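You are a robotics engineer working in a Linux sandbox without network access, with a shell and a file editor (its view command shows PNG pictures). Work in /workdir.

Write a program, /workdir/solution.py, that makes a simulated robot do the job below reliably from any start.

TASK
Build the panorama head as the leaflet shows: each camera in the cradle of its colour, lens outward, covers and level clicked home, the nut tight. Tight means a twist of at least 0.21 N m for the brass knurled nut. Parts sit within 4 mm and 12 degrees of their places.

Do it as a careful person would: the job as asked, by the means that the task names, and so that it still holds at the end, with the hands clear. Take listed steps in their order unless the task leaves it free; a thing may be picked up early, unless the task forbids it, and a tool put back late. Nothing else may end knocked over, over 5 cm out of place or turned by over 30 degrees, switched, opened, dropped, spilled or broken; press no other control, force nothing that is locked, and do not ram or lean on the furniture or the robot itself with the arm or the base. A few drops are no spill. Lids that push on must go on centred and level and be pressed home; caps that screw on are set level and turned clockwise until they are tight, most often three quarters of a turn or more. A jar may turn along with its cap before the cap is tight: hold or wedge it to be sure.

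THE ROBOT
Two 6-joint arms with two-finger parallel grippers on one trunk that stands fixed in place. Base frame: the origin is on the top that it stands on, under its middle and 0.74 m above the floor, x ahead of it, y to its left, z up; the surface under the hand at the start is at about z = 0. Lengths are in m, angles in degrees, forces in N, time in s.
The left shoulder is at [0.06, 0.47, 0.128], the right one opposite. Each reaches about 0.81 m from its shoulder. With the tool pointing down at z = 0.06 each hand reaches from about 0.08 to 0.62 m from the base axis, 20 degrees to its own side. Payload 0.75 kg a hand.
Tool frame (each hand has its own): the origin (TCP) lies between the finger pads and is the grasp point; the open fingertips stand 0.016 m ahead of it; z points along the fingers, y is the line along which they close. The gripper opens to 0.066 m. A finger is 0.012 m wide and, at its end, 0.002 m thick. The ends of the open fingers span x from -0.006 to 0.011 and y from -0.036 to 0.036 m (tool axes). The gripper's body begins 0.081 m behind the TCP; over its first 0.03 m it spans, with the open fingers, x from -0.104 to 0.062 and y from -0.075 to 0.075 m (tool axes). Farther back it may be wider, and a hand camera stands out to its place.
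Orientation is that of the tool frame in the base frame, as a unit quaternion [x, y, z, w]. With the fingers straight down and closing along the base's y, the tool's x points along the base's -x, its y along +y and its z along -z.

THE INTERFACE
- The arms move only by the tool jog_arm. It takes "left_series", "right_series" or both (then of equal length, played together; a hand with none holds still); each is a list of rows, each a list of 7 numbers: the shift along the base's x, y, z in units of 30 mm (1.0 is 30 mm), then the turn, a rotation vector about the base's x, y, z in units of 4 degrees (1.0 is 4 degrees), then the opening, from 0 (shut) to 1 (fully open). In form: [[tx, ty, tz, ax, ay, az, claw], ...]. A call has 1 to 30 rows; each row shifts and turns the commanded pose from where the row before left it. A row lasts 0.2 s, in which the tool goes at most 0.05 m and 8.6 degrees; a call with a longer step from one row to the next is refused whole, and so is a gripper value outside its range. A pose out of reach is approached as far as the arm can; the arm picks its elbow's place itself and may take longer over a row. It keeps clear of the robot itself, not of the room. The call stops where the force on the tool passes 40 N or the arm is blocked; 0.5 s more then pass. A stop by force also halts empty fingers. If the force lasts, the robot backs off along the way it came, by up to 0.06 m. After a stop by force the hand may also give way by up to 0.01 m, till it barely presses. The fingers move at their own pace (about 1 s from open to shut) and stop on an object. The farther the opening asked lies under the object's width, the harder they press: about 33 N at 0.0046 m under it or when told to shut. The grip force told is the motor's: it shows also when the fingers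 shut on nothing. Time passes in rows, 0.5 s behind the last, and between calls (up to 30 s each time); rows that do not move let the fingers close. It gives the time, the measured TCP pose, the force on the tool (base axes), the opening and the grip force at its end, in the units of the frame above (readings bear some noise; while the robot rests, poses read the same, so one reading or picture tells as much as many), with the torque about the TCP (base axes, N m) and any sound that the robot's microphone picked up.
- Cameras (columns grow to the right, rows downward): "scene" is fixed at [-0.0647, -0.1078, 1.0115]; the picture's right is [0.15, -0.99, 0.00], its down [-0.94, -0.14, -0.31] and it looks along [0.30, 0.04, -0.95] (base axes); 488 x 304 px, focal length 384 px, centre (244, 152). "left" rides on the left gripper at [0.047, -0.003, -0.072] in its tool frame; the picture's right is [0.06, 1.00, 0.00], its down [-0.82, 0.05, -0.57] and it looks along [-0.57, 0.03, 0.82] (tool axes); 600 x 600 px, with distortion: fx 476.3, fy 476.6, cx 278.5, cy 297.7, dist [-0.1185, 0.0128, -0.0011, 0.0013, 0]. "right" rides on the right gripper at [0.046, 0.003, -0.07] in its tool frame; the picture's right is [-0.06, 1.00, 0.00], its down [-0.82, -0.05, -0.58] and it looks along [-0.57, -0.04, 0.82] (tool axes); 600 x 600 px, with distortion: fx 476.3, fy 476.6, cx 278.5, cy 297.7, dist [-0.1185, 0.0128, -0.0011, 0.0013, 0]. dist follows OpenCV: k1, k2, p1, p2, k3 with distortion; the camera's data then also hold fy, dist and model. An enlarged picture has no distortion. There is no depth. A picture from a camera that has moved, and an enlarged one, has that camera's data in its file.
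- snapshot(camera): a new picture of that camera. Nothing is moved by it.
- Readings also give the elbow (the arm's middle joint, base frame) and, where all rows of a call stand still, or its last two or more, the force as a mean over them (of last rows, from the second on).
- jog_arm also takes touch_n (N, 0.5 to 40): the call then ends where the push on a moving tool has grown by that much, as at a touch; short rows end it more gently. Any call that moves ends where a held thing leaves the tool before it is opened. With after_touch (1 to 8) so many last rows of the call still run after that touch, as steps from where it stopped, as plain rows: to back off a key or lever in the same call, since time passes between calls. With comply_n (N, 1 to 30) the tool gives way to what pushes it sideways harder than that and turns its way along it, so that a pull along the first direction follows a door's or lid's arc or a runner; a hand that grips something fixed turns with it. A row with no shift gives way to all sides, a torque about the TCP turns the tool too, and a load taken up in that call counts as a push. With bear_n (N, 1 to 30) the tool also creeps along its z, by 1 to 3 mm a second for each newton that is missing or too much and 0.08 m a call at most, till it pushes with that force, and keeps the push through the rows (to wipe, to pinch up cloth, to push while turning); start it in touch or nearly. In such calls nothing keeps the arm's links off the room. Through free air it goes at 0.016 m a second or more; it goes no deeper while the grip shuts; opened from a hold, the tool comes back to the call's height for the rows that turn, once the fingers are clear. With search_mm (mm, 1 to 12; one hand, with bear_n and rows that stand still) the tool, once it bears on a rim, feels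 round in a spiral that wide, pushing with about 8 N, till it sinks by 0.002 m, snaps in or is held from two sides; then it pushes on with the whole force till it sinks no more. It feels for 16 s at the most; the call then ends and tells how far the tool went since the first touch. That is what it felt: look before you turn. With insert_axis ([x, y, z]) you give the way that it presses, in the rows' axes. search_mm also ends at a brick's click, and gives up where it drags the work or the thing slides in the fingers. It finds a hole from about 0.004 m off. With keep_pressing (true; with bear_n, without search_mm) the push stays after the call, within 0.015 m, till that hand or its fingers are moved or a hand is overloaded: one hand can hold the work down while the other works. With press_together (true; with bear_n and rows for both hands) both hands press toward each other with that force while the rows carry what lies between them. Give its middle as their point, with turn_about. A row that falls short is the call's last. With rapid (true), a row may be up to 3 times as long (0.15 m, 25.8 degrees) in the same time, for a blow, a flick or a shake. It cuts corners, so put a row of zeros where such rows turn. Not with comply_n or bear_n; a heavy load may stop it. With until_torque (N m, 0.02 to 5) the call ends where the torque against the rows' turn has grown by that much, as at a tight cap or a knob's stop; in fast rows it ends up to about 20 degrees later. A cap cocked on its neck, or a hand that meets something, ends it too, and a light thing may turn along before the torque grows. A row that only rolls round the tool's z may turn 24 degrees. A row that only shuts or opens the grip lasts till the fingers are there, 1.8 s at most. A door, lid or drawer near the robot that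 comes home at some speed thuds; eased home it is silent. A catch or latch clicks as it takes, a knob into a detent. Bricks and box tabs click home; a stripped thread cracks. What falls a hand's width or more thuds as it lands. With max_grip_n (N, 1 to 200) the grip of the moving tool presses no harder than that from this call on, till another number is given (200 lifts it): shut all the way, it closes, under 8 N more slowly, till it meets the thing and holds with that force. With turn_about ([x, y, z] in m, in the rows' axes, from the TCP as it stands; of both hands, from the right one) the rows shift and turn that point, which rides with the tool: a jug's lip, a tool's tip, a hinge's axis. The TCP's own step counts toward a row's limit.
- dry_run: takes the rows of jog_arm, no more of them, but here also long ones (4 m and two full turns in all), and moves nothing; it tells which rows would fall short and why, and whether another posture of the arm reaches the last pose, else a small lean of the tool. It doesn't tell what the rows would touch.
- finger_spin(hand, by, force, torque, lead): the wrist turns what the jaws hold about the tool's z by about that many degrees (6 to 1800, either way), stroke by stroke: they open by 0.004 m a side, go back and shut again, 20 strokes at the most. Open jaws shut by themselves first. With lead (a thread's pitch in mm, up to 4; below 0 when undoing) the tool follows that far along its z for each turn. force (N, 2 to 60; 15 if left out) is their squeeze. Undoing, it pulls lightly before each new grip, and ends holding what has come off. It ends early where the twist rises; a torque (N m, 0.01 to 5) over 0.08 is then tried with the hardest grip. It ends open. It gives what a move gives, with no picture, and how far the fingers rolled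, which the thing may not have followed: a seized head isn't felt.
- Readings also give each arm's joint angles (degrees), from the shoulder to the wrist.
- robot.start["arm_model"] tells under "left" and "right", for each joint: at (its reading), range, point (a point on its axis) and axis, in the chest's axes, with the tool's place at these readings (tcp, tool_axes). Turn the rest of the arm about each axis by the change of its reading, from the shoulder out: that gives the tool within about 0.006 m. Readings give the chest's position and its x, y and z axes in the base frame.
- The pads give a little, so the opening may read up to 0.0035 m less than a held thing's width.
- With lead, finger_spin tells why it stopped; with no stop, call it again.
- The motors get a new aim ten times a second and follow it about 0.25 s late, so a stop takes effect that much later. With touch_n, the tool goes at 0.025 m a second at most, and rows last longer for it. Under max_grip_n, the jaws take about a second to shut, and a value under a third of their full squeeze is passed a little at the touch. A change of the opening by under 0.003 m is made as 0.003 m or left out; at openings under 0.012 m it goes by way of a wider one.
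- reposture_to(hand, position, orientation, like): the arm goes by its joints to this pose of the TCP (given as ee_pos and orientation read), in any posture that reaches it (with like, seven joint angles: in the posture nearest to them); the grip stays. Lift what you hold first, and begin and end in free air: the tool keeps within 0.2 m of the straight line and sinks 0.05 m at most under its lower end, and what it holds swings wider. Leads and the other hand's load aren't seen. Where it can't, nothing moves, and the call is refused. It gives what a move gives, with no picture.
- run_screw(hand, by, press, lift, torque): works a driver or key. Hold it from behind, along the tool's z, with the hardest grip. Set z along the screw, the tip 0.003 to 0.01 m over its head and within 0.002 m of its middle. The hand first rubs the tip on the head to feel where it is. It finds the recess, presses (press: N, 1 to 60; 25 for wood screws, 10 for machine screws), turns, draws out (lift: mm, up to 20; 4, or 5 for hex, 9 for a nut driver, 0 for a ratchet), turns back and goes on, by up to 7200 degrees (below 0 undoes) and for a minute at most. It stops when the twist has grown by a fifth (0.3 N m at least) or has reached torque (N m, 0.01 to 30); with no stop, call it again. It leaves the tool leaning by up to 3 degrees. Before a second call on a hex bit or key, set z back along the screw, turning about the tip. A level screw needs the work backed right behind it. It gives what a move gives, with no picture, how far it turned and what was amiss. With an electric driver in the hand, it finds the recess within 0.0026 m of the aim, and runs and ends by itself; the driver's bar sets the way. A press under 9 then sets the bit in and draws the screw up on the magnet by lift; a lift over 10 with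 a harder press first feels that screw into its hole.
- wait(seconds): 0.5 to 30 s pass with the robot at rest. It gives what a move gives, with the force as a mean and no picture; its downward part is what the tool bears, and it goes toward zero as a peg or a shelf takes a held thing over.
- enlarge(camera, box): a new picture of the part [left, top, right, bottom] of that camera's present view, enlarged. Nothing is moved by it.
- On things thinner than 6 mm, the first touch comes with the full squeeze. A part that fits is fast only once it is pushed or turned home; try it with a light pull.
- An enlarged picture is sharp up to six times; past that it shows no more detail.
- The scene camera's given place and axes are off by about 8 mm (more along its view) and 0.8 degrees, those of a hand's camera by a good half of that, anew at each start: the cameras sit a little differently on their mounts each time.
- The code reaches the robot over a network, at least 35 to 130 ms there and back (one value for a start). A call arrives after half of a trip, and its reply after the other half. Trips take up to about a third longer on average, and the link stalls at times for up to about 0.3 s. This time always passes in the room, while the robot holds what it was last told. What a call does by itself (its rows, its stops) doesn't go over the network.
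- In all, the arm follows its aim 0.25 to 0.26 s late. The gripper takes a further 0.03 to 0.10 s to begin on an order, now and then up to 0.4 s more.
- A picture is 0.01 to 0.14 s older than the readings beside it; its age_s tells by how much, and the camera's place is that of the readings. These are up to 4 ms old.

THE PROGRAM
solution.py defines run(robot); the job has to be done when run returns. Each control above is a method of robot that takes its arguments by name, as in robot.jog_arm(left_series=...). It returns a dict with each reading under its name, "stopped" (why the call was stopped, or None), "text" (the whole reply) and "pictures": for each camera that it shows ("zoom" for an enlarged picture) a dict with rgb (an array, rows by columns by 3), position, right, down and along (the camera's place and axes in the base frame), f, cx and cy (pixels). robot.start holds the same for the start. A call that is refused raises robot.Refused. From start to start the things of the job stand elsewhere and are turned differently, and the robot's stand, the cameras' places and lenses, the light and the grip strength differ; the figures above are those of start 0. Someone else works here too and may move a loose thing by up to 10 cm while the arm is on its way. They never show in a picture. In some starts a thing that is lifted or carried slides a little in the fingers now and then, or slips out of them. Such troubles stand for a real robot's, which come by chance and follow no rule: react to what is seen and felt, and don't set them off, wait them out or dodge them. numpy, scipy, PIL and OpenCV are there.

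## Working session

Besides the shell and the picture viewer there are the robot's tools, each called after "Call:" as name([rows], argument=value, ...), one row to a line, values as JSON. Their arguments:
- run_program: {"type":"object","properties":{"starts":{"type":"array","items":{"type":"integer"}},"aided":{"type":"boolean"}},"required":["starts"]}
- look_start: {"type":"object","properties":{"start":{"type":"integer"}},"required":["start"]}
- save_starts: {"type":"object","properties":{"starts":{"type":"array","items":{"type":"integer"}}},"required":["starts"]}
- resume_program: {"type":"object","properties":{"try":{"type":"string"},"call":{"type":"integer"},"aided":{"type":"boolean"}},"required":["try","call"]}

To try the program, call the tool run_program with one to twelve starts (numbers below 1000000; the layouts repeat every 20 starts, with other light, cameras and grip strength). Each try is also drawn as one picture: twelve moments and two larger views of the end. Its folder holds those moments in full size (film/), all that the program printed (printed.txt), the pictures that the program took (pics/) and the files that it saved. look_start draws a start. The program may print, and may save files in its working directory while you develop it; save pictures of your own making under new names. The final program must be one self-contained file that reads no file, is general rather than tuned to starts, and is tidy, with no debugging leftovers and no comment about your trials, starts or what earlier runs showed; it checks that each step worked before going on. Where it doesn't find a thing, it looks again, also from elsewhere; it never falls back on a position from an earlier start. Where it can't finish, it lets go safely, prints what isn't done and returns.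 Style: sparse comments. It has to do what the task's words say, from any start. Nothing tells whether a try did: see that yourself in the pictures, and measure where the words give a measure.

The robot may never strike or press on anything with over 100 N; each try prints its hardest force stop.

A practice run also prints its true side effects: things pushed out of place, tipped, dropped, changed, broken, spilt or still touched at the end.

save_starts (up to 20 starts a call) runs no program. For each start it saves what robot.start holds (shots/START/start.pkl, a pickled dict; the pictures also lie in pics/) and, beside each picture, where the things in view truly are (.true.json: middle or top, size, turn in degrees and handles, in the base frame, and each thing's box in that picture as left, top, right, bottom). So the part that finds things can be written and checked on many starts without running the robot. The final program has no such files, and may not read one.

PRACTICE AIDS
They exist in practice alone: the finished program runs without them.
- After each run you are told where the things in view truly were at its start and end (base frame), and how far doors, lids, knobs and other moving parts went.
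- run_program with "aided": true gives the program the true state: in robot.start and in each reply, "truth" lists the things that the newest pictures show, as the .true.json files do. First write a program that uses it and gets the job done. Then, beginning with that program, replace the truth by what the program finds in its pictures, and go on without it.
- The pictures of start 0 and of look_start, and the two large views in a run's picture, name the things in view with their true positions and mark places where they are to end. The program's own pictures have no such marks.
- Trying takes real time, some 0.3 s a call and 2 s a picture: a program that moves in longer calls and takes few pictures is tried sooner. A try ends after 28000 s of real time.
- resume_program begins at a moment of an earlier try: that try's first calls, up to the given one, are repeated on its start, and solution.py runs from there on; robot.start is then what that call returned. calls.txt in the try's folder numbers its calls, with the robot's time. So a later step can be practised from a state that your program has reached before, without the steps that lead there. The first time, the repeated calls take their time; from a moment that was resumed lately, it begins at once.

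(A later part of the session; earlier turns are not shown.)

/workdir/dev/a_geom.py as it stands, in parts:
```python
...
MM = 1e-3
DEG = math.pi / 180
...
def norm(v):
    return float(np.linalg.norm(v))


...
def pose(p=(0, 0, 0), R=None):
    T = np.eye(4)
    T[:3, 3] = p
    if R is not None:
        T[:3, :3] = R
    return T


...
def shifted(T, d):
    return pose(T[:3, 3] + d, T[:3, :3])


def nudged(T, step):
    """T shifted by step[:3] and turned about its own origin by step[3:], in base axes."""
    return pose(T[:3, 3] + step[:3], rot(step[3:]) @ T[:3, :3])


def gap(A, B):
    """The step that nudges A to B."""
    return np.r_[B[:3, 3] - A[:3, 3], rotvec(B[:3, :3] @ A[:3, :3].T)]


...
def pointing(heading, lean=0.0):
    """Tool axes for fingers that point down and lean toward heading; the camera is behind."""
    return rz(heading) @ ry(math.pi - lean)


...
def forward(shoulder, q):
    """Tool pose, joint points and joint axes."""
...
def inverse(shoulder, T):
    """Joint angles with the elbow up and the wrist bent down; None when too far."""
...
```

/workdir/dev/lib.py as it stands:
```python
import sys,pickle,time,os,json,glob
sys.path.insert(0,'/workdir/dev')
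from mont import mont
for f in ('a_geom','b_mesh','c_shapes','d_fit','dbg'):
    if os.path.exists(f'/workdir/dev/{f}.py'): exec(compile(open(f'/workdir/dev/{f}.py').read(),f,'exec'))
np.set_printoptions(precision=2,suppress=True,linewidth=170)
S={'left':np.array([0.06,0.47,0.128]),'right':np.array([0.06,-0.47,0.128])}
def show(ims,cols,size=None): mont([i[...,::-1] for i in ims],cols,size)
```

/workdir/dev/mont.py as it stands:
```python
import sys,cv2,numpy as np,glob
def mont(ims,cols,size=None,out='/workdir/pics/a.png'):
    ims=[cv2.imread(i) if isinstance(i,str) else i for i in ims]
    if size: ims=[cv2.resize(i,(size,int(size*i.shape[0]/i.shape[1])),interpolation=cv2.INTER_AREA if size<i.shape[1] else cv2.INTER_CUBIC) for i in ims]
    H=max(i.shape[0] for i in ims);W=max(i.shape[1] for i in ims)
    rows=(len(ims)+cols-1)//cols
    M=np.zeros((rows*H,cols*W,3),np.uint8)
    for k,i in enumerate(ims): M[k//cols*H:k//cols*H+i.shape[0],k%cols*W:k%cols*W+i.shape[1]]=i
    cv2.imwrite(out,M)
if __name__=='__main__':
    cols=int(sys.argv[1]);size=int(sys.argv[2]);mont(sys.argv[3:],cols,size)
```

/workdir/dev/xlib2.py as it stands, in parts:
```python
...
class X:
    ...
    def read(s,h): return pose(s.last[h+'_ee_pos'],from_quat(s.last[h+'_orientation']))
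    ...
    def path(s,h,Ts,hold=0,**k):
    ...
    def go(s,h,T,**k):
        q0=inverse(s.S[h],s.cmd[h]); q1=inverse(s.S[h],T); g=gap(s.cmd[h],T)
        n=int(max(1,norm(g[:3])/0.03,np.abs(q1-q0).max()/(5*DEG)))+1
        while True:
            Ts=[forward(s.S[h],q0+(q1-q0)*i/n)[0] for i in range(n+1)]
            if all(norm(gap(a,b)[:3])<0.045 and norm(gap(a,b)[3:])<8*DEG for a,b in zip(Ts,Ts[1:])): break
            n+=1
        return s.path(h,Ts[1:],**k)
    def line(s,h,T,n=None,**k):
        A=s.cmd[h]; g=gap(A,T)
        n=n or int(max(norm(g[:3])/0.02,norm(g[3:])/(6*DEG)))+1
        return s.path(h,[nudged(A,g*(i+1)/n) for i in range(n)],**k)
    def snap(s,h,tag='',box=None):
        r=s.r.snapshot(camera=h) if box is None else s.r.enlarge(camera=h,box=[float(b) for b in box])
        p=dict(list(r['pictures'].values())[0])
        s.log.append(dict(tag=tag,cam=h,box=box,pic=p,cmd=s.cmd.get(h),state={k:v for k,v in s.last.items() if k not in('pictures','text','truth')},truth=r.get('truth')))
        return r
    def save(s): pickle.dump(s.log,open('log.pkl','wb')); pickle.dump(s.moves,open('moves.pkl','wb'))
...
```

```bash
cd /workdir
cat > dev/t1.py <<'EOF'
def run(robot):
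    x=X(robot)
    x.go('left',pose([0.3,0.36,0.22],pointing(0)))
    h='right';out=[]
    for T in (pose([0.3,-0.02,0.14],pointing(60*DEG,12*DEG)),pose([0.25,-0.25,0.12],pointing(20*DEG,0))):
        x.go(h,shifted(T,[0,0,0.04]));x.go(h,T);q0=inverse(x.S[h],T)
        for j in range(6):
            seq=[1,2,3,4,5,4,3,2,1,0,-1,-2,-3,-4,-5,-4,-3,-2,-1,0]
            for k in seq:
                q=q0.copy();q[j]+=k*(0.2 if j<3 else 0.3)*DEG
                x.path(h,[forward(x.S[h],q)[0]])
                out.append((j,k,q-q0,inverse(x.S[h],x.read(h))-q0,x.last[h+'_ft_force']))
    pickle.dump(out,open('sweep.pkl','wb'))
    for h,sg in (('left',1),('right',-1)):
        x.go(h,pose([0.17,0.1*sg,0.2],pointing(-sg*50*DEG,0)))
        for op in (1,0.6,0.3,0):
            x.op[h]=op;x.path(h,[x.cmd[h]],hold=5);x.snap(h,'finger',box=[0,0,600,600])
        x.op[h]=1;x.go(h,pose([0.3,0.36*sg,0.22],pointing(0)))
    x.op['right']=0.5
    x.go('left',pose([0.3,0.08,0.25],pointing(-90*DEG,45*DEG)))
    for yaw in (0,45,90,180):
        x.go('right',pose([0.3,-0.16,0.2],pointing(yaw*DEG,0)),hold=3);x.snap('left','other',box=[80,130,480,530])
    x.save()
EOF
cat dev/a_geom.py dev/xlib2.py dev/t1.py > solution.py
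cat > dev/last.sh <<'EOF'
ls -d /workdir/runs/*_start$1 | tail -1
EOF
```

```text
(no output)
```

Call:
run_program(starts=[10])

```text
start 10: the program ran to its end; ended at 236 s after 274 calls; force stops 0; side effects: none; picture: runs/006_start10/film.png
truly, at the start (base frame, m): round steel head middle [0.29, -0.001, 0.052], turned 89.0 degrees; red mini camera middle [0.241, 0.3, 0.026], turned -58.0 degrees; yellow power cell middle [0.365, 0.184, 0.021], turned 179.0 degrees; green mini camera middle [0.347, 0.325, 0.026], turned -166.0 degrees; yellow power cell middle [0.209, 0.191, 0.021], turned 81.0 degrees; blue mini camera middle [0.417, 0.268, 0.026], turned -93.0 degrees; yellow power cell middle [0.318, 0.268, 0.021], turned 36.0 degrees; silver spacer tube middle [0.269, -0.181, 0.033], turned 21.0 degrees; orange three-armed clamp middle [0.384, -0.235, 0.013], turned -90.0 degrees; black cell cover middle [0.226, -0.169, 0.011], turned -90.0 degrees; black cell cover middle [0.159, -0.274, 0.007], turned 75.0 degrees; black cell cover middle [0.226, -0.301, 0.011], turned -90.0 degrees; brass knurled nut middle [0.298, -0.279, 0.012], turned 93.0 degrees; white bubble level middle [0.288, -0.235, 0.015], turned -90.0 degrees; green clamp parts tray middle [0.318, -0.235, 0.005], turned -90.0 degrees; green camera tray middle [0.327, 0.247, 0.007], turned -92.0 degrees
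truly, at the end (base frame, m): round steel head middle [0.29, -0.001, 0.052], turned 89.0 degrees; red mini camera middle [0.241, 0.3, 0.026], turned -58.0 degrees; yellow power cell middle [0.365, 0.184, 0.021], turned 179.0 degrees; green mini camera middle [0.347, 0.325, 0.026], turned -166.0 degrees; yellow power cell middle [0.209, 0.191, 0.021], turned 81.0 degrees; blue mini camera middle [0.417, 0.268, 0.026], turned -93.0 degrees; yellow power cell middle [0.318, 0.268, 0.021], turned 36.0 degrees; silver spacer tube middle [0.269, -0.181, 0.033], turned 21.0 degrees; orange three-armed clamp middle [0.384, -0.235, 0.013], turned -90.0 degrees; black cell cover middle [0.226, -0.169, 0.011], turned -90.0 degrees; black cell cover middle [0.159, -0.274, 0.007], turned 75.0 degrees; black cell cover middle [0.226, -0.301, 0.011], turned -90.0 degrees; brass knurled nut middle [0.298, -0.279, 0.012], turned 93.0 degrees; white bubble level middle [0.288, -0.235, 0.015], turned -90.0 degrees; green clamp parts tray middle [0.318, -0.235, 0.005], turned -90.0 degrees; green camera tray middle [0.327, 0.247, 0.007], turned -92.0 degrees
```

```bash
cd /workdir; cat > dev/an2.py <<'EOF'
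from lib import *
run=sorted(glob.glob('runs/*_start10'))[-1];print(run)
o=pickle.load(open(run+'/sweep.pkl','rb'))
np.set_printoptions(formatter={'float':lambda v:'%5.2f'%v},linewidth=200)
for b in range(12):
    blk=o[b*20:b*20+20];j=blk[0][0]
    if b in (0,3): print('cmd',np.array([r[2][j] for r in blk])/DEG)
    print('q%d '%j,np.array([r[3][j] for r in blk])/DEG,'others ptp',np.ptp([r[3] for r in blk],axis=0)/DEG)
L=pickle.load(open(run+'/log.pkl','rb'))
show([np.clip(l['pic']['rgb']*1.6,0,255).astype(np.uint8) for l in L[:4]+L[8:]],4,380)
EOF
python3 dev/an2.py
```

```text
runs/006_start10
cmd [ 0.20  0.40  0.60  0.80  1.00  0.80  0.60  0.40  0.20  0.00 -0.20 -0.40 -0.60 -0.80 -1.00 -0.80 -0.60 -0.40 -0.20  0.00]
q0  [-0.35 -0.25  0.03  0.22  0.40  0.36  0.30  0.21  0.00 -0.13 -0.35 -0.41 -0.75 -1.00 -1.43 -1.40 -1.28 -1.02 -0.74 -0.63] others ptp [ 1.83  0.22  0.70  0.33  0.70  0.41]
q1  [-0.39 -0.34 -0.34 -0.05  0.08  0.01 -0.02  0.02 -0.00  0.07  0.03  0.02  0.05 -0.02 -0.07 -0.06  0.02 -0.05 -0.04 -0.03] others ptp [ 0.19  0.47  0.57  0.26  0.66  0.39]
q2  [ 0.12  0.19  0.20  0.94  0.99  1.06  0.93  0.91  0.50  0.40  0.46  0.00  0.06 -0.33 -0.38 -0.49 -0.54 -0.50 -0.13  0.16] others ptp [ 0.09  0.12  1.60  0.18  0.38  0.19]
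cmd [ 0.30  0.60  0.90  1.20  1.50  1.20  0.90  0.60  0.30  0.00 -0.30 -0.60 -0.90 -1.20 -1.50 -1.20 -0.90 -0.60 -0.30  0.00]
q3  [ 1.23  1.60  1.87  2.04  2.31  2.30  1.86  1.86  1.61  1.27  1.11  0.87  0.59  0.16 -0.11 -0.09  0.17  0.17  0.87  0.86] others ptp [ 0.08  0.10  0.21  2.42  0.25  0.20]
q4  [ 0.38  0.44  1.11  1.12  1.92  1.83  1.89  1.64  0.96  0.39  0.38  0.02 -0.49 -0.71 -0.68 -0.80 -0.83 -0.36  0.05 -0.04] others ptp [ 0.06  0.15  0.45  0.52  2.75  0.23]
q5  [-0.62 -0.24  0.10  0.09  0.23  0.25  0.26  0.24  0.13 -0.07 -0.79 -0.76 -0.85 -2.03 -1.94 -1.94 -1.99 -1.94 -0.91 -1.03] others ptp [ 0.10  0.15  0.31  0.63  0.68  2.29]
q0  [-0.21 -0.16 -0.01  0.18  0.62  0.60  0.46  0.14  0.04 -0.04 -0.05 -0.81 -1.01 -1.11 -1.17 -1.20 -1.04 -0.98 -0.80 -0.57] others ptp [ 1.82  0.26  0.44  0.27  0.46  0.63]
q1  [-1.36 -1.33 -0.96 -0.91 -0.90 -0.78 -0.79 -0.90 -0.87 -0.85 -0.86 -0.86 -0.86 -0.88 -0.90 -0.90 -0.94 -0.96 -0.96 -0.97] others ptp [ 0.20  0.57  0.20  0.37  0.22  0.49]
q2  [ 0.05  0.13  0.41  0.45  0.49  0.55  0.51  0.45  0.47  0.42  0.10 -0.06 -0.14 -0.50 -0.61 -0.67 -0.63 -0.63 -0.59 -0.36] others ptp [ 0.27  0.13  1.22  0.41  0.30  0.64]
q3  [ 0.59  0.86  1.11  1.38  1.55  1.61  1.61  1.38  1.09  0.92  0.65 -0.06 -0.06 -0.38 -0.92 -0.92 -0.31 -0.31  0.31  0.31] others ptp [ 0.29  0.12  0.26  2.54  0.34  0.66]
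q4  [ 0.70  0.92  1.45  1.45  2.04  2.04  1.78  1.78  1.23  0.99  0.45  0.14  0.13 -0.34 -0.67 -0.69 -0.69 -0.07  0.11  0.84] others ptp [ 0.13  0.12  0.15  0.35  2.73  0.18]
q5  [-0.56 -0.22  0.03  0.47  0.82  0.82  0.34  0.24  0.01 -0.25 -0.59 -1.23 -1.23 -1.59 -1.83 -1.84 -1.50 -1.50 -1.14 -0.69] others ptp [ 0.17  0.09  0.17  0.17  0.13  2.66]
```

View /workdir/pics/a.png

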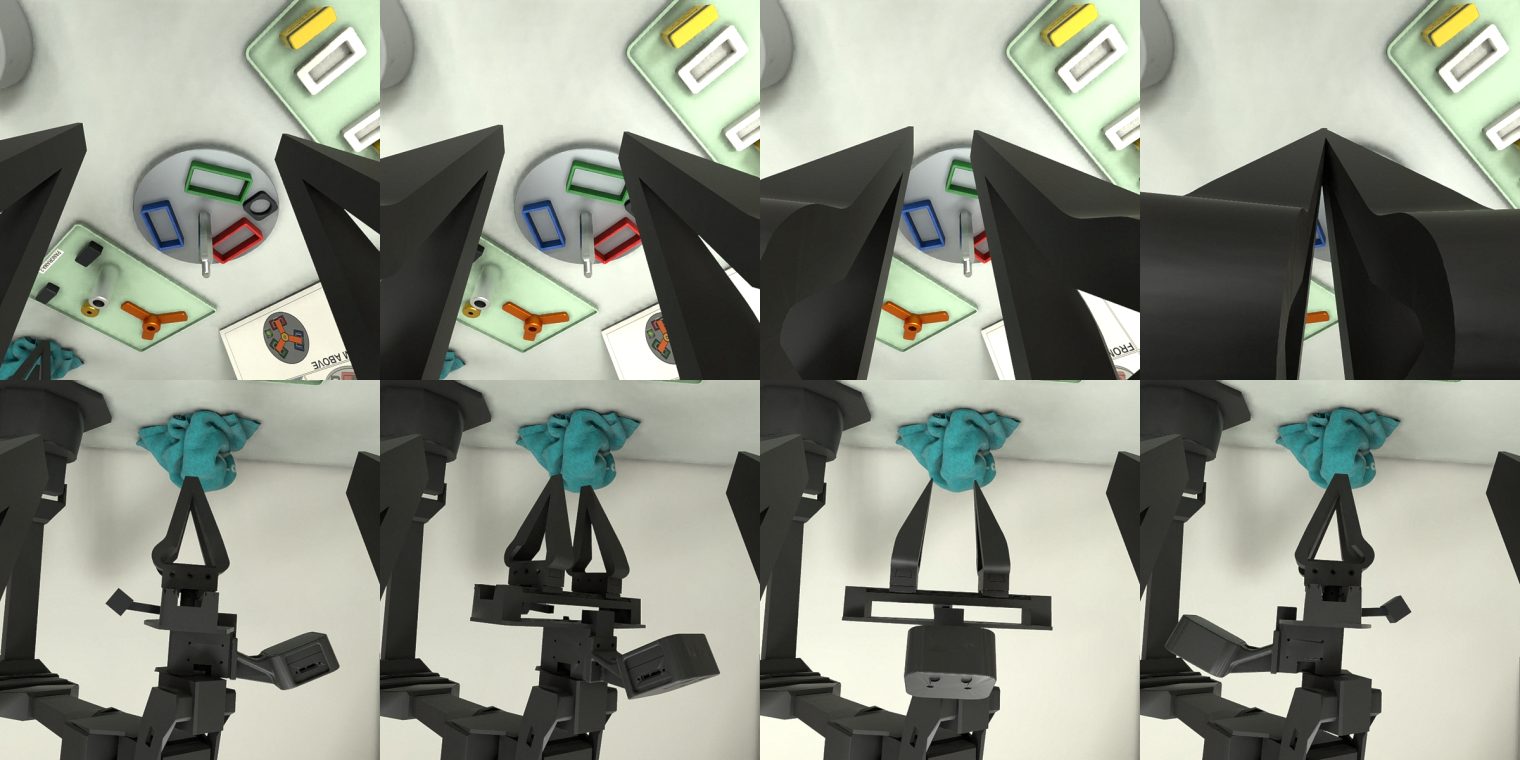

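```bash
cd /workdir
cat > dev/t1.py <<'EOF'
def run(robot):
    np.set_printoptions(formatter={'float':lambda v:'%4.1f'%v},linewidth=200)
    x=X(robot)
    x.go('left',pose([0.3,0.36,0.22],pointing(0)))
    h='right'
    def err(T):
        g=gap(T,x.read(h));return np.r_[g[:3]/MM,g[3:]/DEG]
    def short(E): return ' '.join('%.1f/%.1f/%.1f'%(norm(e[:2]),e[2],norm(e[3:])) for e in E)
    for T in (pose([0.3,-0.02,0.15],pointing(60*DEG,12*DEG)),pose([0.25,-0.25,0.14],pointing(20*DEG,0)),pose([0.33,0.0,0.15],pointing(140*DEG,0))):
        print('---')
        for gain in (1.0,0.6):
            x.go(h,shifted(T,[0,-0.05,0.03]));x.go(h,T);E=[err(T)]
            for k in range(12):
                x.path(h,[nudged(x.cmd[h],gain*gap(x.read(h),T))]);E.append(err(T))
            print('gain',gain,short(E))
        E=[]
        for k in range(5):
            x.path(h,[x.cmd[h]]);E.append(err(T))
        print('rest',short(E))
        E=[]
        for k in range(1,11):
            G=shifted(T,[0,0,-0.002*k]);g=gap(x.read(h),shifted(G,[0,0,0.002]))*0.6;g[2]-=0.002
            x.path(h,[nudged(x.cmd[h],g)]);E.append(err(G))
        print('steps',short(E))
        for n in (4,12):
            x.line(h,shifted(x.cmd[h],[0,0,0.03]));x.line(h,shifted(x.cmd[h],[0,0,-0.01]));E=[];A=x.read(h)
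            for k in range(1,4):
                x.line(h,shifted(x.cmd[h],[0,0,-0.007]),n=n);E.append(err(shifted(A,[0,0,-0.007*k])))
            print('open loop',n,*E)
EOF
cat dev/a_geom.py dev/xlib2.py dev/t1.py > solution.py
```

```text
(no output)
```

Call:
run_program(starts=[10], aided=true)

```text
start 10: the program ran to its end; ended at 161 s after 160 calls; force stops 0; side effects: none; picture: runs/007_start10/film.png
truly, at the start (base frame, m): round steel head middle [0.29, -0.001, 0.052], turned 89.0 degrees; red mini camera middle [0.241, 0.3, 0.026], turned -58.0 degrees; yellow power cell middle [0.365, 0.184, 0.021], turned 179.0 degrees; green mini camera middle [0.347, 0.325, 0.026], turned -166.0 degrees; yellow power cell middle [0.209, 0.191, 0.021], turned 81.0 degrees; blue mini camera middle [0.417, 0.268, 0.026], turned -93.0 degrees; yellow power cell middle [0.318, 0.268, 0.021], turned 36.0 degrees; silver spacer tube middle [0.269, -0.181, 0.033], turned 21.0 degrees; orange three-armed clamp middle [0.384, -0.235, 0.013], turned -90.0 degrees; black cell cover middle [0.226, -0.169, 0.011], turned -90.0 degrees; black cell cover middle [0.159, -0.274, 0.007], turned 75.0 degrees; black cell cover middle [0.226, -0.301, 0.011], turned -90.0 degrees; brass knurled nut middle [0.298, -0.279, 0.012], turned 93.0 degrees; white bubble level middle [0.288, -0.235, 0.015], turned -90.0 degrees; green clamp parts tray middle [0.318, -0.235, 0.005], turned -90.0 degrees; green camera tray middle [0.327, 0.247, 0.007], turned -92.0 degrees
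truly, at the end (base frame, m): round steel head middle [0.29, -0.001, 0.052], turned 89.0 degrees; red mini camera middle [0.241, 0.3, 0.026], turned -58.0 degrees; yellow power cell middle [0.365, 0.184, 0.021], turned 179.0 degrees; green mini camera middle [0.347, 0.325, 0.026], turned -166.0 degrees; yellow power cell middle [0.209, 0.191, 0.021], turned 81.0 degrees; blue mini camera middle [0.417, 0.268, 0.026], turned -93.0 degrees; yellow power cell middle [0.318, 0.268, 0.021], turned 36.0 degrees; silver spacer tube middle [0.269, -0.181, 0.033], turned 21.0 degrees; orange three-armed clamp middle [0.384, -0.235, 0.013], turned -90.0 degrees; black cell cover middle [0.226, -0.169, 0.011], turned -90.0 degrees; black cell cover middle [0.159, -0.274, 0.007], turned 75.0 degrees; towel middle [0.301, 0.515, 0.029], its own corners [[0.396, 0.472, 0.005], [0.363, 0.565, 0.001], [0.217, 0.523, 0.001], [0.258, 0.459, 0.001]], 29% lying open; green camera tray middle [0.327, 0.247, 0.007], turned -92.0 degrees; green clamp parts tray middle [0.318, -0.235, 0.005], turned -90.0 degrees; panorama head leaflet middle [0.598, 0.036, 0.133], turned -90.0 degrees
---
gain 1.0 5.7/4.6/1.1 1.2/-0.5/0.4 3.2/-0.1/0.4 1.6/-3.3/0.2 0.8/-3.9/0.4 1.4/-4.0/0.6 1.1/-4.2/0.6 1.2/-3.9/0.7 1.0/-2.0/0.2 0.2/-1.7/0.1 0.1/0.6/0.1 0.2/1.1/0.1 0.8/1.4/0.1
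gain 0.6 6.3/4.2/1.2 0.4/2.9/0.6 0.2/-0.7/0.4 0.4/-1.1/0.4 0.5/-1.0/0.2 0.6/-0.9/0.2 0.6/-0.9/0.2 1.5/0.1/0.6 1.2/0.1/0.4 0.3/0.3/0.2 0.3/0.3/0.2 1.4/0.4/0.4 1.4/0.0/0.2
rest 1.6/-0.5/0.3 1.6/-0.7/0.2 1.5/-0.9/0.2 1.6/-1.0/0.2 1.6/-1.2/0.2
steps 0.5/-1.5/0.2 0.7/-1.2/0.2 0.3/0.4/0.1 0.6/1.9/0.2 0.3/0.0/0.2 0.7/-0.5/0.1 1.8/1.3/0.3 1.2/3.3/0.5 1.0/3.5/0.6 0.5/2.5/0.3
open loop 4 [-0.3 -0.5  0.3  0.0  0.0  0.0] [-0.6 -1.1  0.5  0.0 -0.0  0.1] [-0.6 -1.1  2.2  0.2 -0.2  0.2]
open loop 12 [ 0.1  0.2  2.0  0.3 -0.1  0.1] [-0.2 -0.5  1.9  0.3 -0.1  0.1] [-0.1 -0.1  3.9  0.4 -0.3  0.1]
---
gain 1.0 7.6/6.2/0.6 2.0/-0.3/0.1 2.5/-0.3/0.1 2.1/-0.3/0.1 2.0/-0.3/0.3 0.6/-1.6/0.3 0.1/-1.8/0.4 1.4/-1.1/0.3 1.5/-1.2/0.5 1.5/-1.1/0.5 1.3/-0.8/0.2 0.3/-0.1/0.1 0.4/0.6/0.3
gain 0.6 7.2/6.4/0.8 1.8/1.9/0.6 1.2/0.7/0.3 0.8/-0.2/0.2 1.1/-0.4/0.2 1.2/0.1/0.3 1.3/0.2/0.3 1.5/0.2/0.2 1.3/0.2/0.2 1.3/0.2/0.2 1.3/0.1/0.1 1.1/0.0/0.1 0.5/-0.6/0.2
rest 0.5/-0.7/0.3 0.3/-0.8/0.4 0.3/-1.0/0.4 0.3/-1.1/0.4 0.4/-1.1/0.4
steps 0.7/0.5/0.4 1.1/0.1/0.2 0.3/1.8/0.2 0.4/1.7/0.4 0.7/1.8/0.4 0.6/0.5/0.3 0.5/-0.4/0.2 0.6/-1.3/0.0 0.7/0.4/0.0 0.8/1.1/0.3
open loop 4 [ 0.0 -0.1  1.6  0.4 -0.3 -0.0] [-0.4 -0.3  4.1  0.7 -0.5 -0.0] [ 0.1 -0.1  5.7  1.0 -0.9  0.0]
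open loop 12 [ 0.0 -0.1  2.6  0.5 -0.4 -0.0] [-0.1  0.0  4.9  0.8 -0.7 -0.0] [-0.3 -0.1  6.1  1.0 -0.9 -0.0]
---
gain 1.0 2.4/0.9/1.8 1.9/-9.1/1.1 0.4/-12.4/1.3 0.8/-4.2/0.7 0.9/2.5/0.4 0.6/3.6/0.5 0.2/4.1/0.5 0.5/3.6/0.3 0.6/4.4/0.3 1.4/3.7/0.7 0.7/1.6/0.3 0.4/1.6/0.2 0.7/0.8/0.2
gain 0.6 3.3/0.4/1.9 1.4/0.1/1.1 0.5/-10.8/1.4 1.5/-12.1/1.3 1.5/-11.2/1.3 0.9/-0.5/0.1 0.9/-0.3/0.1 1.2/0.8/0.1 1.2/1.0/0.1 1.2/1.5/0.2 0.5/6.3/0.7 0.9/0.9/0.5 0.3/0.6/0.5
rest 0.3/0.9/0.5 0.3/1.1/0.5 0.1/1.7/0.5 0.2/1.9/0.5 0.2/2.1/0.6
steps 1.5/1.2/0.3 1.3/0.9/0.3 0.9/-0.9/0.2 0.6/-0.9/0.2 0.3/1.1/0.2 0.6/1.3/0.2 0.2/-1.8/0.2 1.1/-4.5/0.6 0.6/-5.2/0.4 0.5/-3.0/0.4
open loop 4 [-0.1  0.2 -5.9 -0.5  0.3  0.0] [-0.1  0.3 -6.8 -0.7  0.4  0.0] [-0.7 -1.2 -15.7 -1.3  0.8 -0.4]
open loop 12 [-0.2 -0.3 -10.0 -0.7  0.4  0.0] [-0.3 -0.4 -14.1 -1.1  0.6  0.0] [-0.4 -0.5 -15.3 -1.3  0.7  0.0]
```

```bash
cd /workdir; head -c 1800 $(sh dev/last.sh 10)/printed.txt
```

```text
---
gain 1.0 5.7/4.6/1.1 1.2/-0.5/0.4 3.2/-0.1/0.4 1.6/-3.3/0.2 0.8/-3.9/0.4 1.4/-4.0/0.6 1.1/-4.2/0.6 1.2/-3.9/0.7 1.0/-2.0/0.2 0.2/-1.7/0.1 0.1/0.6/0.1 0.2/1.1/0.1 0.8/1.4/0.1
gain 0.6 6.3/4.2/1.2 0.4/2.9/0.6 0.2/-0.7/0.4 0.4/-1.1/0.4 0.5/-1.0/0.2 0.6/-0.9/0.2 0.6/-0.9/0.2 1.5/0.1/0.6 1.2/0.1/0.4 0.3/0.3/0.2 0.3/0.3/0.2 1.4/0.4/0.4 1.4/0.0/0.2
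rest 1.6/-0.5/0.3 1.6/-0.7/0.2 1.5/-0.9/0.2 1.6/-1.0/0.2 1.6/-1.2/0.2
steps 0.5/-1.5/0.2 0.7/-1.2/0.2 0.3/0.4/0.1 0.6/1.9/0.2 0.3/0.0/0.2 0.7/-0.5/0.1 1.8/1.3/0.3 1.2/3.3/0.5 1.0/3.5/0.6 0.5/2.5/0.3
open loop 4 [-0.3 -0.5  0.3  0.0  0.0  0.0] [-0.6 -1.1  0.5  0.0 -0.0  0.1] [-0.6 -1.1  2.2  0.2 -0.2  0.2]
open loop 12 [ 0.1  0.2  2.0  0.3 -0.1  0.1] [-0.2 -0.5  1.9  0.3 -0.1  0.1] [-0.1 -0.1  3.9  0.4 -0.3  0.1]
---
gain 1.0 7.6/6.2/0.6 2.0/-0.3/0.1 2.5/-0.3/0.1 2.1/-0.3/0.1 2.0/-0.3/0.3 0.6/-1.6/0.3 0.1/-1.8/0.4 1.4/-1.1/0.3 1.5/-1.2/0.5 1.5/-1.1/0.5 1.3/-0.8/0.2 0.3/-0.1/0.1 0.4/0.6/0.3
gain 0.6 7.2/6.4/0.8 1.8/1.9/0.6 1.2/0.7/0.3 0.8/-0.2/0.2 1.1/-0.4/0.2 1.2/0.1/0.3 1.3/0.2/0.3 1.5/0.2/0.2 1.3/0.2/0.2 1.3/0.2/0.2 1.3/0.1/0.1 1.1/0.0/0.1 0.5/-0.6/0.2
rest 0.5/-0.7/0.3 0.3/-0.8/0.4 0.3/-1.0/0.4 0.3/-1.1/0.4 0.4/-1.1/0.4
steps 0.7/0.5/0.4 1.1/0.1/0.2 0.3/1.8/0.2 0.4/1.7/0.4 0.7/1.8/0.4 0.6/0.5/0.3 0.5/-0.4/0.2 0.6/-1.3/0.0 0.7/0.4/0.0 0.8/1.1/0.3
open loop 4 [ 0.0 -0.1  1.6  0.4 -0.3 -0.0] [-0.4 -0.3  4.1  0.7 -0.5 -0.0] [ 0.1 -0.1  5.7  1.0 -0.9  0.0]
open loop 12 [ 0.0 -0.1  2.6  0.5 -0.4 -0.0] [-0.1  0.0  4.9  0.8 -0.7 -0.0] [-0.3 -0.1  6.1  1.0 -0.9 -0.0]
---
gain 1.0 2.4/0.9/1.8 1.9/-9.1/1.1 0.4/-12.4/1.3 0.8/-4.2/0.7 0.9/2.5/0.4 0.6/3.6/0.5 0.2/4.1/0.5 0.5/3.6/0.3 0.6/4.4/0.3 1.4/3.7/0.7 0.7/1.6/0.3 0.4/1.6/0.2 0.7/0.8/0.2
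gain 0.6 3.3/0.4/1.9 1.4/0.1/1.1 0.5/-10.8/1.4 1.5/-12.1/1.3 1.5/-11.2/1.3 0.9/-0.5/0.1 0.9/-0.3/0.1
```

```bash
cd /workdir; cat > dev/t1.py <<'EOF'
def run(robot):
    x=X(robot)
    x.go('left',pose([0.3,0.36,0.22],pointing(0)))
    h='right';out=[]
    for T in (pose([0.31,-0.02,0.17],pointing(60*DEG,12*DEG)),pose([0.25,-0.25,0.14],pointing(20*DEG,0))):
        x.go(h,shifted(T,[0,0,0.04]));x.go(h,T);q0=inverse(x.S[h],T)
        for js,amp in (((0,1,5),0.5),((2,3),0.4),((4,),0.4)):
            seq=[5,4,3,2,1,0,-1,-2,-3,-4,-5,-4,-3,-2,-1,0,1,2,3,4,5,0]
            for k in seq:
                q=q0.copy();q[list(js)]+=k*amp*DEG
                x.path(h,[forward(x.S[h],q)[0]])
                out.append((js,k,q-q0,inverse(x.S[h],x.read(h))-q0,x.last[h+'_ft_force'],x.last[h+'_moment'],q))
    pickle.dump(out,open('sweep.pkl','wb'))
EOF
cat dev/a_geom.py dev/xlib2.py dev/t1.py > solution.py
cat > dev/an2.py <<'EOF'
from lib import *
np.set_printoptions(formatter={'float':lambda v:'%4.1f'%v},linewidth=200)
for s in (3,6,13):
  run=sorted(glob.glob(f'runs/*_start{s}'))[-1];print(run)
  o=pickle.load(open(run+'/sweep.pkl','rb'))
  for b in range(6):
    blk=o[b*22:b*22+21]
    for j in blk[0][0]:
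        e=np.array([r[2][j]-r[3][j] for r in blk])/DEG
        if j in (1,2): print('q%d cmd-meas'%j,e)
        else: print('q%d half width %.2f noise %.2f'%(j,(e[15:].mean()-e[5:11].mean())/2,e[15:].std()),end=' | ')
  print()
EOF
```

```text
(no output)
```

Call:
run_program(starts=[3,6,13], aided=true)

```text
start 3: the program ran to its end; ended at 112 s after 137 calls; force stops 0; side effects: none; picture: runs/008_start3/film.png
truly, at the start (base frame, m): round steel head middle [0.318, 0.05, 0.052], turned -90.0 degrees; red mini camera middle [0.241, 0.314, 0.026], turned -86.0 degrees; yellow power cell middle [0.374, 0.202, 0.021], turned 150.0 degrees; green mini camera middle [0.312, 0.312, 0.026], turned -118.0 degrees; yellow power cell middle [0.205, 0.249, 0.021], turned 95.0 degrees; blue mini camera middle [0.279, 0.245, 0.026], turned 96.0 degrees; yellow power cell middle [0.37, 0.255, 0.021], turned 177.0 degrees; silver spacer tube middle [0.288, -0.119, 0.033], turned -90.0 degrees; orange three-armed clamp middle [0.384, -0.185, 0.013], turned -90.0 degrees; black cell cover middle [0.28, -0.212, 0.011], turned -54.0 degrees; black cell cover middle [0.159, -0.16, 0.007], turned 50.0 degrees; black cell cover middle [0.036, -0.231, 0.007], turned 134.0 degrees; brass knurled nut middle [0.357, -0.301, 0.01], turned -158.0 degrees; white bubble level middle [0.435, -0.067, 0.011], turned 143.0 degrees; green camera tray middle [0.323, 0.278, 0.007], turned -86.0 degrees; green clamp parts tray middle [0.318, -0.185, 0.005], turned -90.0 degrees
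truly, at the end (base frame, m): round steel head middle [0.318, 0.05, 0.052], turned -90.0 degrees; red mini camera middle [0.241, 0.314, 0.026], turned -86.0 degrees; yellow power cell middle [0.374, 0.202, 0.021], turned 150.0 degrees; green mini camera middle [0.312, 0.312, 0.026], turned -118.0 degrees; yellow power cell middle [0.205, 0.249, 0.021], turned 95.0 degrees; blue mini camera middle [0.279, 0.245, 0.026], turned 96.0 degrees; yellow power cell middle [0.37, 0.255, 0.021], turned 177.0 degrees; silver spacer tube middle [0.288, -0.119, 0.033], turned -90.0 degrees; orange three-armed clamp middle [0.384, -0.185, 0.013], turned -90.0 degrees; black cell cover middle [0.28, -0.212, 0.011], turned -54.0 degrees; black cell cover middle [0.159, -0.16, 0.007], turned 50.0 degrees; black cell cover middle [0.036, -0.231, 0.007], turned 134.0 degrees; brass knurled nut middle [0.357, -0.301, 0.01], turned -158.0 degrees; white bubble level middle [0.435, -0.067, 0.011], turned 143.0 degrees; green clamp parts tray middle [0.318, -0.185, 0.005], turned -90.0 degrees; green camera tray middle [0.323, 0.278, 0.007], turned -86.0 degrees

start 6: the program ran to its end; ended at 119 s after 137 calls; force stops 0; side effects: none; picture: runs/008_start6/film.png
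truly, at the start (base frame, m): round steel head middle [0.362, -0.007, 0.052], turned -163.0 degrees; red mini camera middle [0.306, 0.271, 0.026], turned -155.0 degrees; yellow power cell middle [0.324, 0.165, 0.021], turned -175.0 degrees; green mini camera middle [0.367, 0.278, 0.026], turned -88.0 degrees; yellow power cell middle [0.249, 0.272, 0.021], turned 106.0 degrees; blue mini camera middle [0.47, 0.253, 0.026], turned 54.0 degrees; yellow power cell middle [0.25, 0.22, 0.021], turned -96.0 degrees; silver spacer tube middle [0.327, -0.201, 0.033], turned 129.0 degrees; orange three-armed clamp middle [0.43, -0.228, 0.013], turned 0.0 degrees; black cell cover middle [0.282, -0.15, 0.011], turned 23.0 degrees; black cell cover middle [0.269, -0.276, 0.011], turned 113.0 degrees; black cell cover middle [0.166, -0.311, 0.007], turned -12.0 degrees; brass knurled nut middle [0.353, -0.327, 0.013], turned -76.0 degrees; white bubble level middle [0.4, -0.148, 0.015], turned -25.0 degrees; green camera tray middle [0.367, 0.236, 0.007], turned -88.0 degrees; green clamp parts tray middle [0.368, -0.235, 0.005], turned -90.0 degrees
truly, at the end (base frame, m): round steel head middle [0.362, -0.007, 0.052], turned -163.0 degrees; red mini camera middle [0.306, 0.271, 0.026], turned -155.0 degrees; yellow power cell middle [0.324, 0.165, 0.021], turned -175.0 degrees; green mini camera middle [0.367, 0.278, 0.026], turned -88.0 degrees; yellow power cell middle [0.249, 0.272, 0.021], turned 106.0 degrees; blue mini camera middle [0.47, 0.253, 0.026], turned 54.0 degrees; yellow power cell middle [0.25, 0.22, 0.021], turned -96.0 degrees; silver spacer tube middle [0.327, -0.201, 0.033], turned 129.0 degrees; orange three-armed clamp middle [0.43, -0.228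, 0.013], turned 0.0 degrees; black cell cover middle [0.282, -0.15, 0.011], turned 23.0 degrees; black cell cover middle [0.269, -0.276, 0.011], turned 113.0 degrees; black cell cover middle [0.166, -0.311, 0.007], turned -12.0 degrees; white bubble level middle [0.4, -0.148, 0.015], turned -25.0 degrees; green clamp parts tray middle [0.368, -0.235, 0.005], turned -90.0 degrees; towel middle [0.351, 0.515, 0.029], its own corners [[0.446, 0.472, 0.005], [0.413, 0.565, 0.001], [0.267, 0.523, 0.001], [0.308, 0.459, 0.001]], 29% lying open; green camera tray middle [0.367, 0.236, 0.007], turned -88.0 degrees

start 13: the program ran to its end; ended at 120 s after 137 calls; force stops 0; side effects: none; picture: runs/008_start13/film.png
truly, at the start (base frame, m): round steel head middle [0.367, -0.028, 0.052], turned -94.0 degrees; red mini camera middle [0.208, 0.224, 0.026], turned -136.0 degrees; yellow power cell middle [0.282, 0.279, 0.021], turned -81.0 degrees; green mini camera middle [0.315, 0.19, 0.026], turned -36.0 degrees; yellow power cell middle [0.464, 0.201, 0.017], turned -87.0 degrees; blue mini camera middle [0.39, 0.238, 0.026], turned -91.0 degrees; yellow power cell middle [0.39, 0.138, 0.023], turned -91.0 degrees; silver spacer tube middle [0.288, -0.219, 0.033], turned -90.0 degrees; orange three-armed clamp middle [0.384, -0.285, 0.013], turned -90.0 degrees; black cell cover middle [0.244, -0.205, 0.011], turned -96.0 degrees; black cell cover middle [0.135, -0.298, 0.007], turned 30.0 degrees; black cell cover middle [0.021, -0.291, 0.007], turned -53.0 degrees; brass knurled nut middle [0.288, -0.351, 0.012], turned -90.0 degrees; white bubble level middle [0.288, -0.285, 0.015], turned -90.0 degrees; green camera tray middle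 [0.308, 0.198, 0.007], turned -91.0 degrees; green clamp parts tray middle [0.318, -0.285, 0.005], turned -90.0 degrees
truly, at the end (base frame, m): round steel head middle [0.367, -0.028, 0.052], turned -94.0 degrees; red mini camera middle [0.208, 0.224, 0.026], turned -136.0 degrees; yellow power cell middle [0.282, 0.279, 0.021], turned -81.0 degrees; green mini camera middle [0.315, 0.19, 0.026], turned -36.0 degrees; yellow power cell middle [0.464, 0.201, 0.017], turned -87.0 degrees; blue mini camera middle [0.39, 0.238, 0.026], turned -91.0 degrees; yellow power cell middle [0.39, 0.138, 0.023], turned -91.0 degrees; silver spacer tube middle [0.288, -0.219, 0.033], turned -90.0 degrees; orange three-armed clamp middle [0.384, -0.285, 0.013], turned -90.0 degrees; black cell cover middle [0.244, -0.205, 0.011], turned -96.0 degrees; black cell cover middle [0.135, -0.298, 0.007], turned 30.0 degrees; black cell cover middle [0.021, -0.291, 0.007], turned -53.0 degrees; brass knurled nut middle [0.288, -0.351, 0.012], turned -90.0 degrees; white bubble level middle [0.288, -0.285, 0.015], turned -90.0 degrees; green clamp parts tray middle [0.318, -0.285, 0.005], turned -90.0 degrees; towel middle [0.301, 0.465, 0.029], its own corners [[0.396, 0.422, 0.005], [0.363, 0.514, 0.001], [0.217, 0.473, 0.001], [0.258, 0.409, 0.001]], 29% lying open
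```

```bash
cd /workdir; python3 dev/an2.py
```

```text
runs/008_start3
q0 half width 0.14 noise 0.10 | q1 cmd-meas [ 0.9  0.4 -0.1 -0.5 -1.0 -1.5 -1.8 -1.8 -1.9 -1.9 -1.9 -1.2 -0.7 -0.1  0.3  0.8  1.1  1.0  0.9  1.1  1.1]
q5 half width 0.26 noise 0.10 | q2 cmd-meas [ 0.3 -0.3 -0.8 -0.6 -0.8 -0.7 -0.6 -0.8 -1.1 -1.2 -0.9 -0.5 -0.0  0.1  0.3  0.0  0.4  0.3  0.2  0.0  0.3]
q3 half width 0.13 noise 0.10 | q4 half width 0.33 noise 0.20 | q0 half width 0.17 noise 0.13 | q1 cmd-meas [ 2.0  1.4  0.8  0.4 -0.1 -0.1 -0.1 -0.1 -0.2 -0.2 -0.1  0.4  0.9  1.5  1.8  1.8  1.7  2.1  1.9  1.7  1.9]
q5 half width 0.39 noise 0.16 | q2 cmd-meas [ 0.6  0.1 -0.2 -0.5 -0.5 -0.2 -0.6 -0.6 -0.6 -0.4 -0.6 -0.1  0.3  0.6  0.6  0.4  0.4  0.6  0.5  0.4  0.4]
q3 half width 0.20 noise 0.11 | q4 half width 0.31 noise 0.15 | 
runs/008_start6
q0 half width 0.18 noise 0.05 | q1 cmd-meas [ 0.9  0.0 -0.4 -0.9 -1.3 -1.6 -1.3 -1.4 -1.5 -1.6 -1.5 -1.0 -0.5  0.1  0.5  1.0  0.9  0.9  1.0  1.0  1.0]
q5 half width 0.07 noise 0.20 | q2 cmd-meas [-0.5 -0.9 -1.2 -1.3 -1.2 -1.2 -1.2 -1.1 -1.3 -1.1 -1.2 -0.8 -0.6 -0.7 -0.4 -0.3 -0.7 -0.4 -0.6 -0.2 -0.5]
q3 half width 0.21 noise 0.12 | q4 half width 0.33 noise 0.22 | q0 half width 0.13 noise 0.06 | q1 cmd-meas [ 1.7  1.1  0.6  0.1  0.1  0.1 -0.2 -0.2 -0.2 -0.2 -0.2  0.3  0.8  1.4  1.5  1.6  1.7  1.4  1.5  1.8  1.6]
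q5 half width -0.04 noise 0.09 | q2 cmd-meas [ 0.1 -0.4 -0.7 -1.0 -0.9 -1.0 -0.9 -1.0 -0.9 -0.9 -0.6 -0.2 -0.1  0.2  0.2 -0.1  0.1 -0.0  0.2  0.3  0.2]
q3 half width 0.26 noise 0.18 | q4 half width 0.32 noise 0.14 | 
runs/008_start13
q0 half width 0.17 noise 0.06 | q1 cmd-meas [ 0.5 -0.2 -0.8 -1.2 -1.8 -1.9 -2.0 -2.1 -1.9 -1.9 -1.9 -1.3 -0.7 -0.2  0.3  0.6  0.7  0.8  0.6  0.6  0.7]
q5 half width 0.21 noise 0.15 | q2 cmd-meas [ 0.2 -0.2 -0.6 -0.5 -0.0 -0.2 -0.2 -0.4 -0.7 -0.2 -0.5  0.0  0.4  0.7  0.6  0.9  0.4  0.4  0.7  0.3  0.5]
q3 half width 0.21 noise 0.12 | q4 half width 0.25 noise 0.21 | q0 half width 0.21 noise 0.05 | q1 cmd-meas [ 1.4  0.7  0.3 -0.3 -0.4 -0.4 -0.4 -0.8 -0.8 -0.3 -0.3  0.3  0.8  1.2  1.6  1.4  1.6  1.5  1.2  1.6  1.6]
q5 half width 0.33 noise 0.11 | q2 cmd-meas [ 0.5  0.1 -0.2 -0.7 -0.6 -0.6 -0.5 -0.4 -0.4 -0.2 -0.1  0.3  0.7  0.7  0.8  0.8  0.6  0.7  0.6  0.4  0.6]
q3 half width 0.25 noise 0.12 | q4 half width 0.30 noise 0.09 | 
```

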